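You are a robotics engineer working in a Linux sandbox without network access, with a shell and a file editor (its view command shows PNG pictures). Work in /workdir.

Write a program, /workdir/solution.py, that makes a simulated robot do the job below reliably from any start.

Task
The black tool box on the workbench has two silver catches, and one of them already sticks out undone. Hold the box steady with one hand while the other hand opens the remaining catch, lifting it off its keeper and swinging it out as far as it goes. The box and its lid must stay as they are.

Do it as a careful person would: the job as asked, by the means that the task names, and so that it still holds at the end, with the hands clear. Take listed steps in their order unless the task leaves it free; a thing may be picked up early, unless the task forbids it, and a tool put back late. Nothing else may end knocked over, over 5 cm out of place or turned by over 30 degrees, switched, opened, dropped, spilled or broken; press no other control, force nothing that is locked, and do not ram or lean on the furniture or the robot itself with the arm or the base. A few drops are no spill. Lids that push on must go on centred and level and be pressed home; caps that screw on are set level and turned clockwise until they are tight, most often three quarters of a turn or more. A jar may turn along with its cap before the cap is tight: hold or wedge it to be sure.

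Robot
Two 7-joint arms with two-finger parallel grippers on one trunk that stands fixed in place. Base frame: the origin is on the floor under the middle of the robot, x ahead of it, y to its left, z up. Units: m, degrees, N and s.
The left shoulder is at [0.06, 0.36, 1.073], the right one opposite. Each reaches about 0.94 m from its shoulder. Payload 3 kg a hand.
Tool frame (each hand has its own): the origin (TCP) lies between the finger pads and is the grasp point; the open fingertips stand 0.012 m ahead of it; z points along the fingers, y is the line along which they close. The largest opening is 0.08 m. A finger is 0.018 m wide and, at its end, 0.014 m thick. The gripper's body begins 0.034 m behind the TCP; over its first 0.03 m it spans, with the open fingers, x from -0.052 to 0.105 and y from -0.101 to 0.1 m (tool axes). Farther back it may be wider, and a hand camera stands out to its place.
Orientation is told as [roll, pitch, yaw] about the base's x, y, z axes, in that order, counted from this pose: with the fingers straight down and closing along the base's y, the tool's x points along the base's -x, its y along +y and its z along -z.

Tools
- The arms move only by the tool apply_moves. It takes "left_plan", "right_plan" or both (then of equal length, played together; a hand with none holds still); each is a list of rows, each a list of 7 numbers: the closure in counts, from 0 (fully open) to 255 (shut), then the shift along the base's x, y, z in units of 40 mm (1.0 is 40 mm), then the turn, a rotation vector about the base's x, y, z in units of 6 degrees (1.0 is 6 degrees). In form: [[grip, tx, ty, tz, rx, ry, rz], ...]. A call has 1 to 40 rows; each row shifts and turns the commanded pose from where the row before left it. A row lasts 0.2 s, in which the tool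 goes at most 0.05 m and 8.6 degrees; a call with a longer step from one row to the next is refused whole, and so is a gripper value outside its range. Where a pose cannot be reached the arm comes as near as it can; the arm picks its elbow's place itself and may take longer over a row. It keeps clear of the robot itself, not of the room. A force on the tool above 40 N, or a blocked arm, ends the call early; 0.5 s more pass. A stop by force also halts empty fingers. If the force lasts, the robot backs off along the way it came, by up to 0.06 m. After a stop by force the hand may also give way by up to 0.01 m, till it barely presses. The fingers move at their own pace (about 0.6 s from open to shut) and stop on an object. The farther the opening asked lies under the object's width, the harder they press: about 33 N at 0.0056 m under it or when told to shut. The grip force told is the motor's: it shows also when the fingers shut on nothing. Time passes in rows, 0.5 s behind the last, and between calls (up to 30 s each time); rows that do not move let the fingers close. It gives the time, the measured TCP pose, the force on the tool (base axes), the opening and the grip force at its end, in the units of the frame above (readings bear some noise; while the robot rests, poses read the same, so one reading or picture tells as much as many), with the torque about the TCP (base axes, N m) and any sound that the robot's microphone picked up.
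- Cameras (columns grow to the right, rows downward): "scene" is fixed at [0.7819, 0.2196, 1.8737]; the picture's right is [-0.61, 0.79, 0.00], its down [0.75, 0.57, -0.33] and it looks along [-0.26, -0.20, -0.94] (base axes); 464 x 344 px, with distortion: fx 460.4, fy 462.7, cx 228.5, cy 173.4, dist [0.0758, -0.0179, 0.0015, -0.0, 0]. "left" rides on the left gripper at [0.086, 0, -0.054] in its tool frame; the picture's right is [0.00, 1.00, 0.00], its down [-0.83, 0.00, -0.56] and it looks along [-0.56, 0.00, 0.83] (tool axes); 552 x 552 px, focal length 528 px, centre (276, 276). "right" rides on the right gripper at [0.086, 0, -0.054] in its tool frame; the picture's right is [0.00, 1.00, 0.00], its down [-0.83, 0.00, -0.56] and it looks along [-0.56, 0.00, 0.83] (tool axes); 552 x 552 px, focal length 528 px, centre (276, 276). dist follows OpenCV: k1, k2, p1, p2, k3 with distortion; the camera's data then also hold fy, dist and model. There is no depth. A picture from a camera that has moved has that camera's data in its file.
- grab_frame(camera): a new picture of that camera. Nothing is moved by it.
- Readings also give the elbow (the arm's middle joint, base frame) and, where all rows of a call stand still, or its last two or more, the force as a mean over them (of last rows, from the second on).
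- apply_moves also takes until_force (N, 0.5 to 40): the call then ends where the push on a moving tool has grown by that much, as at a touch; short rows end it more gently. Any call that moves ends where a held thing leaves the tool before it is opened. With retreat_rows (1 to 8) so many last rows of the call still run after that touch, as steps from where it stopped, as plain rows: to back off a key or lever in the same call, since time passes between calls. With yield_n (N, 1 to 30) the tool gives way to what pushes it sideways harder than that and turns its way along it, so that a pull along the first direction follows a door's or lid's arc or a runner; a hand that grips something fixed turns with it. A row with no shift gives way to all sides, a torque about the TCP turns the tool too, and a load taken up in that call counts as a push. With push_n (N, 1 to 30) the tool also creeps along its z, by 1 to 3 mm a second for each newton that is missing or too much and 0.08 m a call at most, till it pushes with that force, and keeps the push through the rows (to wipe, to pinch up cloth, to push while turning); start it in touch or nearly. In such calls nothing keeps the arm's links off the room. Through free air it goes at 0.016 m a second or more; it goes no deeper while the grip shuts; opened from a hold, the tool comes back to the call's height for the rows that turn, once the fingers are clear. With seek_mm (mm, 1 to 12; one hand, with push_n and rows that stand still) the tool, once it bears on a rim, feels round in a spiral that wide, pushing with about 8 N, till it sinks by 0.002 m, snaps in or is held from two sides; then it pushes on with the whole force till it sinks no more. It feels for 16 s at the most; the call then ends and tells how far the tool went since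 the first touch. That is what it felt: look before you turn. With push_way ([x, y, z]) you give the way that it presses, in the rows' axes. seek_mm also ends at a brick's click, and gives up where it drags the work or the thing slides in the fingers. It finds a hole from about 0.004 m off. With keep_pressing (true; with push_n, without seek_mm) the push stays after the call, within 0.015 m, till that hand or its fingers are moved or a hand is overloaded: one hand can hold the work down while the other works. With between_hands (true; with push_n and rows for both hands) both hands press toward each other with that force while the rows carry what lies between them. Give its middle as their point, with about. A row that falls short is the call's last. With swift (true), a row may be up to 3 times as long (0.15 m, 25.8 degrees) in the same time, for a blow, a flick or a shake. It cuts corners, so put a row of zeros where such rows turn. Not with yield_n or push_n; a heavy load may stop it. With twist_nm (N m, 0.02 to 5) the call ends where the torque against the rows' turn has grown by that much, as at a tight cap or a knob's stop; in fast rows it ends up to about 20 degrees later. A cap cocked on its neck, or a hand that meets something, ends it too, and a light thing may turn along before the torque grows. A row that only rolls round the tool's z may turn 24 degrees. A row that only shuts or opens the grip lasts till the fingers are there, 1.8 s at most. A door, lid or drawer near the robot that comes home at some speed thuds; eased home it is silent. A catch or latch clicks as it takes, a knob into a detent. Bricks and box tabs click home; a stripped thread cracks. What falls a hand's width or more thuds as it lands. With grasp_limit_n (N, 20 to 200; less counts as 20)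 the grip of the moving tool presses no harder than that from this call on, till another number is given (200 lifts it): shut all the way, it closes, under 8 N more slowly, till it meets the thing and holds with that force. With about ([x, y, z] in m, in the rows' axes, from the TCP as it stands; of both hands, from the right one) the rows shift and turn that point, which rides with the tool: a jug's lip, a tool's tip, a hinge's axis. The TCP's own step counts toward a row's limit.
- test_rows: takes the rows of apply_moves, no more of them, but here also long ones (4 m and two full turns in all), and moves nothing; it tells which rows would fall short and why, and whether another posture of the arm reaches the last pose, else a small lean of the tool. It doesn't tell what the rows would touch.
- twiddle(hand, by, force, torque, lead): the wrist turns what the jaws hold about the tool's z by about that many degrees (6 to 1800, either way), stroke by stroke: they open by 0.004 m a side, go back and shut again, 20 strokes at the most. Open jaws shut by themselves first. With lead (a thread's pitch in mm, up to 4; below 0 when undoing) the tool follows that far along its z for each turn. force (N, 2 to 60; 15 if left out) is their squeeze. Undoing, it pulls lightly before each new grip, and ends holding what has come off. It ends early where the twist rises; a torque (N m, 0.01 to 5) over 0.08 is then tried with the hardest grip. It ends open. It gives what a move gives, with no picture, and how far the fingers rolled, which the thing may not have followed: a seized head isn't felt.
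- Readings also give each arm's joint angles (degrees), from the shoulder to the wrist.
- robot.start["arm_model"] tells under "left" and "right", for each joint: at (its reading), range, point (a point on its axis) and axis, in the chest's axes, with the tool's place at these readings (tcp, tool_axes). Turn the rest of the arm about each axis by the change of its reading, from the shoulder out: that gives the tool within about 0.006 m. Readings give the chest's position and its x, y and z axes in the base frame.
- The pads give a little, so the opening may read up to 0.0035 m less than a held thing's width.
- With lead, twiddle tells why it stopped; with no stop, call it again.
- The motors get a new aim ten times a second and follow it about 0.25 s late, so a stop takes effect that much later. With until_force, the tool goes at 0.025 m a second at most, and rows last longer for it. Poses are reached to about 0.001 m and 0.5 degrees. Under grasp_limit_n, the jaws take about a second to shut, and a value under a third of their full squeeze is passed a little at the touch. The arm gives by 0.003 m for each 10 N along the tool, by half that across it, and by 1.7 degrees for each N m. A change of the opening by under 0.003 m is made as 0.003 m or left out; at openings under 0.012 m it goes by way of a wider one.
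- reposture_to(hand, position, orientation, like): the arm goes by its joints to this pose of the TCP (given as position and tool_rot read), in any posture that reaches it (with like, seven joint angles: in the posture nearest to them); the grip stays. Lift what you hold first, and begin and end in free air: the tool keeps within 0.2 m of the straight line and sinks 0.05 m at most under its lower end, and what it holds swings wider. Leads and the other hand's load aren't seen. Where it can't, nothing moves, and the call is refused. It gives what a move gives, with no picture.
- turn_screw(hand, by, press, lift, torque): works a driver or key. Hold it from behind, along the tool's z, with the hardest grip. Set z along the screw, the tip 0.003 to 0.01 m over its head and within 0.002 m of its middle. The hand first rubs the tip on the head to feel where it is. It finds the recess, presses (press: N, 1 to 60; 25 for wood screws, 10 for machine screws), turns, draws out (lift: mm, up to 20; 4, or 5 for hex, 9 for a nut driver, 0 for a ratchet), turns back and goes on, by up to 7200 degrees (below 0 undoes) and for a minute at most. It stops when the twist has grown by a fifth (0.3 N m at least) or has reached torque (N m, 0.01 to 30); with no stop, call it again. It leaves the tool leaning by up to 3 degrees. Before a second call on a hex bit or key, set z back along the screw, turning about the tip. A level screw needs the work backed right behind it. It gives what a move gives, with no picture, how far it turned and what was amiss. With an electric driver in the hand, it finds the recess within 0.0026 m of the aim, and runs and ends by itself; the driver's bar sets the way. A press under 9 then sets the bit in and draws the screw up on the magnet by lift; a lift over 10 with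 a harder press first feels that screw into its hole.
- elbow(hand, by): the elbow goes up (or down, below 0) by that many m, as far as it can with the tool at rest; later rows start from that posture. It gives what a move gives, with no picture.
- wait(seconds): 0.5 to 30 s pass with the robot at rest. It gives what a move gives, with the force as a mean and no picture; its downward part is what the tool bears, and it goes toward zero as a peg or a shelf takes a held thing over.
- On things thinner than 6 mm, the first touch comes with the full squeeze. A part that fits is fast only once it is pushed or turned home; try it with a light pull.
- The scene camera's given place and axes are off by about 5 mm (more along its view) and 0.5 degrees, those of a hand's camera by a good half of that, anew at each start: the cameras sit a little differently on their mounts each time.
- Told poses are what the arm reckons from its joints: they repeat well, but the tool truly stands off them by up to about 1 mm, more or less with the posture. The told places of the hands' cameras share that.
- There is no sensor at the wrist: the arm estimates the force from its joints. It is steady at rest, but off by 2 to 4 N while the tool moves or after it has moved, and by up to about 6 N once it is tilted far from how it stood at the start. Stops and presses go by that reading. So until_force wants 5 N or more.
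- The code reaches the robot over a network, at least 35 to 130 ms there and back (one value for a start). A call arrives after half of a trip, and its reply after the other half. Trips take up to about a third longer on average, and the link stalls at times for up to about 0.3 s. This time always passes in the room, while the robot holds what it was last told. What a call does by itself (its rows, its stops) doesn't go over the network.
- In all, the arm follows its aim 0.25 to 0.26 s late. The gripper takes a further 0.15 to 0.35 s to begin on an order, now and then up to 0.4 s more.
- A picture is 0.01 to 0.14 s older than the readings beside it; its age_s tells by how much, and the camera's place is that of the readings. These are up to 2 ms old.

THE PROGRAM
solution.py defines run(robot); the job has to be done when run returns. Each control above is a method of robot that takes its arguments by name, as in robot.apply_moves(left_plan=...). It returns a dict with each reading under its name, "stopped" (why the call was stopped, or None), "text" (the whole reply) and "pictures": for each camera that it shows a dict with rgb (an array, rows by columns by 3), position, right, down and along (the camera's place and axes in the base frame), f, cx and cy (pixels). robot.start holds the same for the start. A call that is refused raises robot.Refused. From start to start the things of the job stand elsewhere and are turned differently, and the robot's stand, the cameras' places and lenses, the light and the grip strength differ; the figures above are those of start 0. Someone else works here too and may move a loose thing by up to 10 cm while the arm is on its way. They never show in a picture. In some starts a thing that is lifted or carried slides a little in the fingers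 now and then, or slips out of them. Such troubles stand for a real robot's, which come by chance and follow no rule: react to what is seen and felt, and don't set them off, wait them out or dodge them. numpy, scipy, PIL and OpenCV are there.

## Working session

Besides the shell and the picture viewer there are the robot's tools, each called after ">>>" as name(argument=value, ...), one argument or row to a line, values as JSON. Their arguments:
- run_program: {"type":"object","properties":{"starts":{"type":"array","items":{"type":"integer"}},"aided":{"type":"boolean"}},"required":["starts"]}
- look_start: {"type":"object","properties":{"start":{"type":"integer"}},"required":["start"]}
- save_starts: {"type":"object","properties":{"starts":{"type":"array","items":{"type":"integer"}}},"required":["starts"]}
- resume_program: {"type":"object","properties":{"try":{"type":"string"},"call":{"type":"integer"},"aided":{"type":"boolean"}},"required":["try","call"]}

Start 0 reads:
time_s: 0.0
left_position: [0.4901, 0.4591, 1.2011]
left_tool_rot: [0.0, 0.1, 0.0]
left_force: [0.0, 0.0, 0.0]
left_torque: [0.0, 0.0, 0.0]
left_finger_gap: 0.0801
left_gripper_force: 0.0
left_joint angles: [-10.9, -21.5, -1.7, 122.0, -0.6, 79.5, -12.4]
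left_elbow: [0.021, 0.355, 1.3969]
right_position: [0.4848, -0.0148, 1.2211]
right_tool_rot: [0.0, 0.0, 0.1]
right_force: [0.0, 0.0, 0.0]
right_torque: [0.0, 0.0, 0.0]
right_finger_gap: 0.0801
right_gripper_force: 0.1
right_joint angles: [32.4, -2.6, 6.5, 99.5, 0.3, 83.0, 38.8]
right_elbow: [0.1121, -0.3159, 1.392]
chest position: [0.0001, 0.0001, 1.073]
chest axes: [[1.0, 0.0, 0.0], [0.0, 1.0, 0.0], [0.0, 0.0, 1.0]]
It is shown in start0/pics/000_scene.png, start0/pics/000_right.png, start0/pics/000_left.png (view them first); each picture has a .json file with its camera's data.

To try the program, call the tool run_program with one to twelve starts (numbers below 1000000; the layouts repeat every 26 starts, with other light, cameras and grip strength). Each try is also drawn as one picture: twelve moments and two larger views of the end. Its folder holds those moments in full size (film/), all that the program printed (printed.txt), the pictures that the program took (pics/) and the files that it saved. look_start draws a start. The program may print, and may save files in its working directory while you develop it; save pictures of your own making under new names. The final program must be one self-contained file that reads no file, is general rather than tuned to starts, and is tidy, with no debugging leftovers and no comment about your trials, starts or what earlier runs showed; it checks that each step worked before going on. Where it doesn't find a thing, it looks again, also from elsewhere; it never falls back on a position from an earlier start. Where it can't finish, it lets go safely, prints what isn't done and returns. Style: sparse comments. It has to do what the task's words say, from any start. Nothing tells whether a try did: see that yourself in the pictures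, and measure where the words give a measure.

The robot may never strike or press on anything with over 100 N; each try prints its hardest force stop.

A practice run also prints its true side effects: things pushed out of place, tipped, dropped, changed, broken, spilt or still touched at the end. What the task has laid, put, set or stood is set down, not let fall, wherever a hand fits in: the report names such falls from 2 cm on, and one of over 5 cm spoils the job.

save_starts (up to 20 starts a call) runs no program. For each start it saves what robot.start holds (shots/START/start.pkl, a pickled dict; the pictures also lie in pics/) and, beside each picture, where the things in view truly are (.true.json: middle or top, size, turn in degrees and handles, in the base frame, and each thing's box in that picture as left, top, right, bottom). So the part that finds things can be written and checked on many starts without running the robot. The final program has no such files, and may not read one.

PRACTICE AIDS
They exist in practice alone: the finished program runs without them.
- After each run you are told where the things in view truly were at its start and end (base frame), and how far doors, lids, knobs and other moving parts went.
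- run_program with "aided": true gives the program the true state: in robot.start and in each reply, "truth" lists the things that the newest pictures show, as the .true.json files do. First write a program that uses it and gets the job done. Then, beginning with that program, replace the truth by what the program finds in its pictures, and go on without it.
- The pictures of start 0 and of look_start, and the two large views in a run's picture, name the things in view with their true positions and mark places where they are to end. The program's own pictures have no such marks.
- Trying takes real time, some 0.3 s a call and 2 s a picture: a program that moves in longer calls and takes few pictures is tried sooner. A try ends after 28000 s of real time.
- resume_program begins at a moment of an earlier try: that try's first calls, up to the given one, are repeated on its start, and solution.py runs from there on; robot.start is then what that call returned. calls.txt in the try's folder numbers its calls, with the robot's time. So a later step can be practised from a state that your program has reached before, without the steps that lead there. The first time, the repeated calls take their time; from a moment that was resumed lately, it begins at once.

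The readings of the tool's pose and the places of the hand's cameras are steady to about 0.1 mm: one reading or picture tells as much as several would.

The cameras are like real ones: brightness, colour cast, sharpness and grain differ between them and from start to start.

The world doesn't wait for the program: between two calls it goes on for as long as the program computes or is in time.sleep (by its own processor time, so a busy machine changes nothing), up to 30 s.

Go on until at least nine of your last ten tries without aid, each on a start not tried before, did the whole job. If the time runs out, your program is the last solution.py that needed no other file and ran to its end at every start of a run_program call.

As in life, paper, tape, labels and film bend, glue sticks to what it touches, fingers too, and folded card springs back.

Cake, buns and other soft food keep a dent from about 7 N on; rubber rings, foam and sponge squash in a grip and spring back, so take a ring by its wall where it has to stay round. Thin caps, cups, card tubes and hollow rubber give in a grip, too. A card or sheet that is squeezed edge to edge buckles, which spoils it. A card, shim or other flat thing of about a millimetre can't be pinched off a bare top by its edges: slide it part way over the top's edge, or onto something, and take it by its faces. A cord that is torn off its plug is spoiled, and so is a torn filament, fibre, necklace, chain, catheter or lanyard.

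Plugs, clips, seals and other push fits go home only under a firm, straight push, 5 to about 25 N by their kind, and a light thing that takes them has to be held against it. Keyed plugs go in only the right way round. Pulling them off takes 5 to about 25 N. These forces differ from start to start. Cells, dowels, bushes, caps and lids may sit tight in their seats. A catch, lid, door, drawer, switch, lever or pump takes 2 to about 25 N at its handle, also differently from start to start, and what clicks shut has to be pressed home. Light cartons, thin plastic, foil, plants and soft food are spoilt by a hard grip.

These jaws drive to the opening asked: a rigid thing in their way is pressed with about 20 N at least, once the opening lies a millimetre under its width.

```bash
cd /workdir; ls -laR . | head -50; cat start0/pics/*.json; nproc; python3 -V; python3 -c "import cv2, scipy, numpy; print(cv2.__version__, scipy.__version__, numpy.__version__)"
```

```text
.:
total 16
drwxr-xr-x  4 agent agent 4096 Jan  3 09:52 .
drwxr-xr-x 22 root  root  4096 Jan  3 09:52 ..
drwxr-xr-x  2 agent agent 4096 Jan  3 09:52 pics
drwxr-xr-x  3 agent agent 4096 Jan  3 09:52 start0

./pics:
total 8
drwxr-xr-x 2 agent agent 4096 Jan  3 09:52 .
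drwxr-xr-x 4 agent agent 4096 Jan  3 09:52 ..

./start0:
total 12
drwxr-xr-x 3 agent agent 4096 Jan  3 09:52 .
drwxr-xr-x 4 agent agent 4096 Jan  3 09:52 ..
drwxr-xr-x 2 agent agent 4096 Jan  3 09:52 pics

./start0/pics:
total 956
drwxr-xr-x 2 agent agent   4096 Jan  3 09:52 .
drwxr-xr-x 3 agent agent   4096 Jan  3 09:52 ..
-rw-r--r-- 1 agent agent    195 Jan  1  1970 000_left.json
-rw-r--r-- 1 agent agent 335322 Jan  1  1970 000_left.png
-rw-r--r-- 1 agent agent    195 Jan  1  1970 000_right.json
-rw-r--r-- 1 agent agent 340705 Jan  1  1970 000_right.png
-rw-r--r-- 1 agent agent    273 Jan  1  1970 000_scene.json
-rw-r--r-- 1 agent agent 277288 Jan  1  1970 000_scene.png
{"position": [0.4033, 0.4598, 1.2557], "right": [0.0001, 1.0, 0.0002], "down": [0.8274, -0.0001, 0.5616], "along": [0.5616, 0.0001, -0.8274], "f": 527.5, "cx": 276.0, "cy": 276.0, "age_s": 0.044}{"position": [0.3996, -0.0159, 1.2746], "right": [-0.0015, 1.0, 0.0013], "down": [0.8267, 0.0004, 0.5627], "along": [0.5627, 0.002, -0.8267], "f": 527.5, "cx": 276.0, "cy": 276.0, "age_s": 0.045}{"position": [0.7819, 0.2196, 1.8737], "right": [-0.609, 0.7932, 0.0], "down": [0.7486, 0.5747, -0.3306], "along": [-0.2622, -0.2013, -0.9438], "f": 460.4, "cx": 228.5, "cy": 173.4, "fy": 462.7, "dist": [0.0758, -0.0179, 0.0015, -0.0, 0], "model": "radial", "age_s": 0.023}2
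Python 3.13.15
4.12.0 1.16.1 2.3.5
```

View /workdir/start0/pics/000_scene.png

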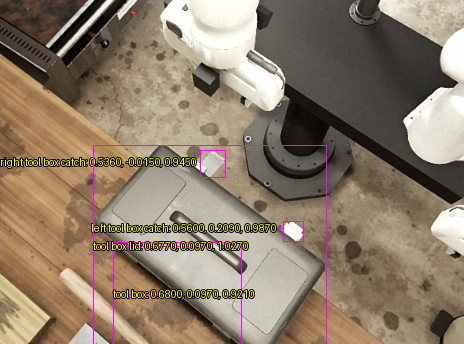

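View /workdir/start0/pics/000_right.png

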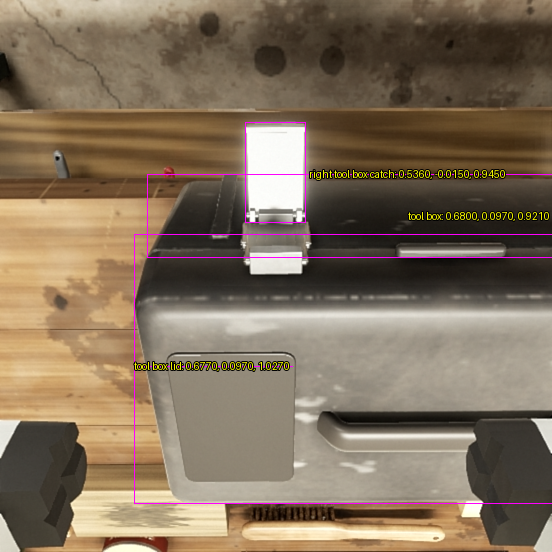

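View /workdir/start0/pics/000_left.png

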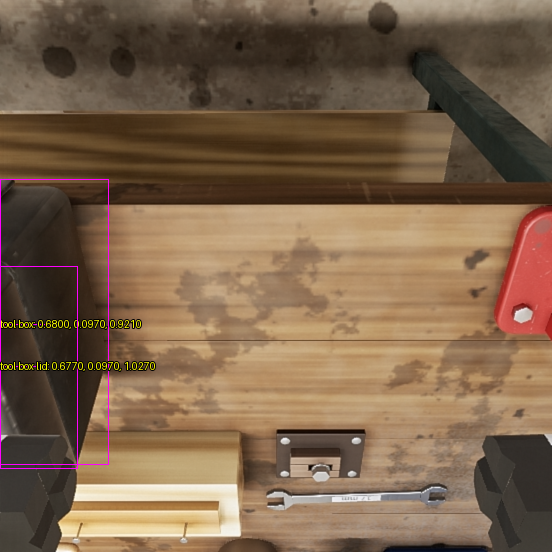

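>>> save_starts(
  starts=[0,1,2,3,4,5,6,7,8,9,10,11,12],
)

```text
shots/0: start.pkl, pics/000_scene.true.json, pics/000_right.true.json, pics/000_left.true.json
shots/1: start.pkl, pics/000_scene.true.json, pics/000_right.true.json, pics/000_left.true.json
shots/2: start.pkl, pics/000_scene.true.json, pics/000_right.true.json, pics/000_left.true.json
shots/3: start.pkl, pics/000_scene.true.json, pics/000_right.true.json, pics/000_left.true.json
shots/4: start.pkl, pics/000_scene.true.json, pics/000_right.true.json, pics/000_left.true.json
shots/5: start.pkl, pics/000_scene.true.json, pics/000_right.true.json, pics/000_left.true.json
shots/6: start.pkl, pics/000_scene.true.json, pics/000_right.true.json, pics/000_left.true.json
shots/7: start.pkl, pics/000_scene.true.json, pics/000_right.true.json, pics/000_left.true.json
shots/8: start.pkl, pics/000_scene.true.json, pics/000_right.true.json, pics/000_left.true.json
shots/9: start.pkl, pics/000_scene.true.json, pics/000_right.true.json, pics/000_left.true.json
shots/10: start.pkl, pics/000_scene.true.json, pics/000_right.true.json, pics/000_left.true.json
shots/11: start.pkl, pics/000_scene.true.json, pics/000_right.true.json, pics/000_left.true.json
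shots/12: start.pkl, pics/000_scene.true.json, pics/000_right.true.json, pics/000_left.true.json
```

```bash
cd /workdir; ls shots/0 shots/0/pics; cat shots/0/pics/*.true.json; python3 -c "
import pickle
s=pickle.load(open('shots/0/start.pkl','rb'))
for k,v in s.items():
    if k=='pictures':
        for c,p in v.items(): print(c,{a:(b if a!='rgb' else b.shape) for a,b in p.items()})
    else: print(k,repr(v))
"
```

```text
shots/0:
pics
start.pkl

shots/0/pics:
000_left.json
000_left.png
000_left.true.json
000_right.json
000_right.png
000_right.true.json
000_scene.json
000_scene.png
000_scene.true.json
{"time_s": 0.0, "things": [{"name": "tool box", "centre": [0.68, 0.097, 0.921], "size": [0.4, 0.208, 0.123], "yaw": -90.0, "tilt": 0, "foot_top_z": [0.86, 0.983], "box": [0, 179, 108, 464]}, {"name": "left tool box catch", "centre": [0.56, 0.209, 0.987], "moves": "turns", "axis": [0.0, -1.0, 0.0], "pivot": [0.566, 0.209, 0.956], "now": 0.0, "shut_open": [0.0, 100.0]}, {"name": "right tool box catch", "centre": [0.536, -0.015, 0.945], "moves": "turns", "axis": [0.0, -1.0, 0.0], "pivot": [0.566, -0.015, 0.956], "now": 100.0, "shut_open": [0.0, 100.0]}, {"name": "tool box lid", "centre": [0.677, 0.097, 1.027], "handles": [[0.573, 0.097, 0.99]], "moves": "turns", "axis": [0.0, 1.0, 0.0], "pivot": [0.786, 0.097, 0.984], "now": -0.0, "shut_open": [0.0, 105.0], "box": [0, 266, 77, 468]}]}{"time_s": 0.0, "things": [{"name": "tool box", "centre": [0.68, 0.097, 0.921], "size": [0.4, 0.208, 0.123], "yaw": -90.0, "tilt": 0, "foot_top_z": [0.86, 0.983], "box": [147, 174, 552, 257]}, {"name": "left tool box catch", "centre": [0.56, 0.209, 0.987], "moves": "turns", "axis": [0.0, -1.0, 0.0], "pivot": [0.566, 0.209, 0.956], "now": 0.0, "shut_open": [0.0, 100.0]}, {"name": "right tool box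 catch", "centre": [0.536, -0.015, 0.945], "moves": "turns", "axis": [0.0, -1.0, 0.0], "pivot": [0.566, -0.015, 0.956], "now": 100.0, "shut_open": [0.0, 100.0], "box": [245, 122, 305, 222]}, {"name": "tool box lid", "centre": [0.677, 0.097, 1.027], "handles": [[0.573, 0.097, 0.99]], "moves": "turns", "axis": [0.0, 1.0, 0.0], "pivot": [0.786, 0.097, 0.984], "now": -0.0, "shut_open": [0.0, 105.0], "box": [134, 234, 552, 503]}]}{"time_s": 0.0, "things": [{"name": "tool box", "centre": [0.68, 0.097, 0.921], "size": [0.4, 0.208, 0.123], "yaw": -90.0, "tilt": 0, "foot_top_z": [0.86, 0.983], "box": [113, 242, 241, 348]}, {"name": "left tool box catch", "centre": [0.56, 0.209, 0.987], "moves": "turns", "axis": [0.0, -1.0, 0.0], "pivot": [0.566, 0.209, 0.956], "now": 0.0, "shut_open": [0.0, 100.0], "box": [283, 221, 303, 241]}, {"name": "right tool box catch", "centre": [0.536, -0.015, 0.945], "moves": "turns", "axis": [0.0, -1.0, 0.0], "pivot": [0.566, -0.015, 0.956], "now": 100.0, "shut_open": [0.0, 100.0], "box": [200, 150, 225, 177]}, {"name": "tool box lid", "centre": [0.677, 0.097, 1.027], "handles": [[0.573, 0.097, 0.99]], "moves": "turns", "axis": [0.0, 1.0, 0.0], "pivot": [0.786, 0.097, 0.984], "now": -0.0, "shut_open": [0.0, 105.0], "box": [93, 145, 326, 352]}]}stopped None
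text 'time_s: 0.0\nleft_position: [0.4901, 0.4591, 1.2011]\nleft_tool_rot: [0.0, 0.1, 0.0]\nleft_force: [0.0, 0.0, 0.0]\nleft_torque: [0.0, 0.0, 0.0]\nleft_finger_gap: 0.0801\nleft_gripper_force: 0.0\nleft_joint angles: [-10.9, -21.5, -1.7, 122.0, -0.6, 79.5, -12.4]\nleft_elbow: [0.021, 0.355, 1.3969]\nright_position: [0.4848, -0.0148, 1.2211]\nright_tool_rot: [0.0, 0.0, 0.1]\nright_force: [0.0, 0.0, 0.0]\nright_torque: [0.0, 0.0, 0.0]\nright_finger_gap: 0.0801\nright_gripper_force: 0.1\nright_joint angles: [32.4, -2.6, 6.5, 99.5, 0.3, 83.0, 38.8]\nright_elbow: [0.1121, -0.3159, 1.392]\nchest position: [0.0001, 0.0001, 1.073]\nchest axes: [[1.0, 0.0, 0.0], [0.0, 1.0, 0.0], [0.0, 0.0, 1.0]]'
time_s 0.0
left_position [0.4901, 0.4591, 1.2011]
left_tool_rot [0.0, 0.1, 0.0]
left_force [0.0, 0.0, 0.0]
left_torque [0.0, 0.0, 0.0]
left_finger_gap 0.0801
left_gripper_force 0.0
left_joint angles [-10.9, -21.5, -1.7, 122.0, -0.6, 79.5, -12.4]
left_elbow [0.021, 0.355, 1.3969]
right_position [0.4848, -0.0148, 1.2211]
right_tool_rot [0.0, 0.0, 0.1]
right_force [0.0, 0.0, 0.0]
right_torque [0.0, 0.0, 0.0]
right_finger_gap 0.0801
right_gripper_force 0.1
right_joint angles [32.4, -2.6, 6.5, 99.5, 0.3, 83.0, 38.8]
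right_elbow [0.1121, -0.3159, 1.392]
chest position [0.0001, 0.0001, 1.073]
chest axes [[1.0, 0.0, 0.0], [0.0, 1.0, 0.0], [0.0, 0.0, 1.0]]
scene {'position': array([0.7819, 0.2196, 1.8737]), 'right': array([-0.609 ,  0.7932,  0.    ]), 'down': array([ 0.7486,  0.5747, -0.3306]), 'along': array([-0.2622, -0.2013, -0.9438]), 'f': 460.4, 'cx': 228.5, 'cy': 173.4, 'fy': 462.7, 'dist': array([ 0.0758, -0.0179,  0.0015, -0.    ,  0.    ]), 'model': 'radial', 'age_s': 0.023, 'rgb': (344, 464, 3)}
right {'position': array([ 0.3996, -0.0159,  1.2746]), 'right': array([-0.0015,  1.    ,  0.0013]), 'down': array([8.267e-01, 4.000e-04, 5.627e-01]), 'along': array([ 0.5627,  0.002 , -0.8267]), 'f': 527.5, 'cx': 276.0, 'cy': 276.0, 'age_s': 0.045, 'rgb': (552, 552, 3)}
left {'position': array([0.4033, 0.4598, 1.2557]), 'right': array([1.e-04, 1.e+00, 2.e-04]), 'down': array([ 8.274e-01, -1.000e-04,  5.616e-01]), 'along': array([ 5.616e-01,  1.000e-04, -8.274e-01]), 'f': 527.5, 'cx': 276.0, 'cy': 276.0, 'age_s': 0.044, 'rgb': (552, 552, 3)}
arm_model {'left': {'at': [-10.91, -21.51, -1.73, 122.02, -0.64, 79.53, -12.42], 'range': [[-164.0, 164.0], [-99.0, 99.0], [-164.0, 164.0], [6.0, 174.0], [-164.0, 164.0], [-33.0, 179.0], [-209.0, 119.0]], 'point': [[0.06, 0.36, 0.0], [0.06, 0.36, 0.0], [-0.0537, 0.3381, 0.294], [0.0211, 0.355, 0.3242], [0.4044, 0.4403, 0.3352], [0.4044, 0.4403, 0.3352], [0.4902, 0.4592, 0.2281]], 'axis': [[0.0, 0.0, -1.0], [-0.1893, 0.9819, 0.0], [0.36, 0.0694, -0.9304], [-0.2168, 0.9762, -0.0111], [-0.9602, -0.2112, 0.1827], [-0.2149, 0.9766, -0.0001], [0.001, 0.0003, 1.0]], 'slides': [False, False, False, False, False, False, False], 'tcp': [0.4901, 0.4591, 0.1281], 'tool_axes': [[-1.0, 0.0003, 0.001], [0.0003, 1.0, -0.0003], [-0.001, -0.0003, -1.0]]}, 'right': {'at':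 [32.37, -2.64, 6.54, 99.55, 0.32, 83.03, 38.76], 'range': [[-164.0, 164.0], [-99.0, 99.0], [-164.0, 164.0], [6.0, 174.0], [-164.0, 164.0], [-33.0, 179.0], [-209.0, 119.0]], 'point': [[0.06, -0.36, 0.0], [0.06, -0.36, 0.0], [0.0477, -0.3678, 0.3157], [0.1119, -0.316, 0.3194], [0.4162, -0.0703, 0.355], [0.4162, -0.0703, 0.355], [0.4847, -0.015, 0.2481]], 'axis': [[0.0, 0.0, 1.0], [-0.5354, 0.8446, 0.0], [-0.0388, -0.0246, 0.9989], [-0.6279, 0.7783, -0.0052], [0.773, 0.6229, -0.1206], [-0.6274, 0.7787, 0.0003], [0.0003, 0.0007, -1.0]], 'slides': [False, False, False, False, False, False, False], 'tcp': [0.4848, -0.0149, 0.1481], 'tool_axes': [[-1.0, -0.0017, -0.0003], [-0.0017, 1.0, 0.0006], [0.0003, 0.0007, -1.0]]}}
```

>>> save_starts(
  starts=[13,14,15,16,17,18,19,20,21,22,23,24,25],
)

```text
shots/13: start.pkl, pics/000_scene.true.json, pics/000_right.true.json, pics/000_left.true.json
shots/14: start.pkl, pics/000_scene.true.json, pics/000_right.true.json, pics/000_left.true.json
shots/15: start.pkl, pics/000_scene.true.json, pics/000_right.true.json, pics/000_left.true.json
shots/16: start.pkl, pics/000_scene.true.json, pics/000_right.true.json, pics/000_left.true.json
shots/17: start.pkl, pics/000_scene.true.json, pics/000_right.true.json, pics/000_left.true.json
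shots/18: start.pkl, pics/000_scene.true.json, pics/000_right.true.json, pics/000_left.true.json
shots/19: start.pkl, pics/000_scene.true.json, pics/000_right.true.json, pics/000_left.true.json
shots/20: start.pkl, pics/000_scene.true.json, pics/000_right.true.json, pics/000_left.true.json
shots/21: start.pkl, pics/000_scene.true.json, pics/000_right.true.json, pics/000_left.true.json
shots/22: start.pkl, pics/000_scene.true.json, pics/000_right.true.json, pics/000_left.true.json
shots/23: start.pkl, pics/000_scene.true.json, pics/000_right.true.json, pics/000_left.true.json
shots/24: start.pkl, pics/000_scene.true.json, pics/000_right.true.json, pics/000_left.true.json
shots/25: start.pkl, pics/000_scene.true.json, pics/000_right.true.json, pics/000_left.true.json
```

```bash
cd /workdir; cat > summ.py <<'E'
import pickle, json, numpy as np, cv2,sys
for i in range(26):
    s=pickle.load(open(f'shots/{i}/start.pkl','rb'))
    t=json.load(open(f'shots/{i}/pics/000_scene.true.json'))['things']
    print(i,'L',s['left_position'],'R',s['right_position'],s['left_tool_rot'],s['right_tool_rot'],'sc',s['scene']['position'], s['chest position'])
    for x in t:
        print('    ',{k:v for k,v in x.items() if k not in('box','moves','shut_open')})
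for cam,sz in (('scene',(464,344)),('right',(368,368)),('left',(368,368))):
  for g in range(0,26,13):
    ims=[]
    for i in range(g,g+13):
        s=pickle.load(open(f'shots/{i}/start.pkl','rb'))
        im=cv2.resize(s[cam]['rgb'][:,:,::-1],sz,interpolation=cv2.INTER_AREA).copy()
        cv2.putText(im,str(i),(5,25),0,0.8,(0,255,255),2)
        ims.append(im)
    while len(ims)%4: ims.append(ims[0]*0)
    cv2.imwrite(f'm_{cam}_{g}.png',np.vstack([np.hstack(ims[k:k+4]) for k in range(0,len(ims),4)]))
E
python3 summ.py
```

```text
Traceback (most recent call last):
  File "/workdir/summ.py", line 5, in <module>
    print(i,'L',s['left_position'],'R',s['right_position'],s['left_tool_rot'],s['right_tool_rot'],'sc',s['scene']['position'], s['chest position'])
                                                                                                       ~^^^^^^^^^
KeyError: 'scene'
```

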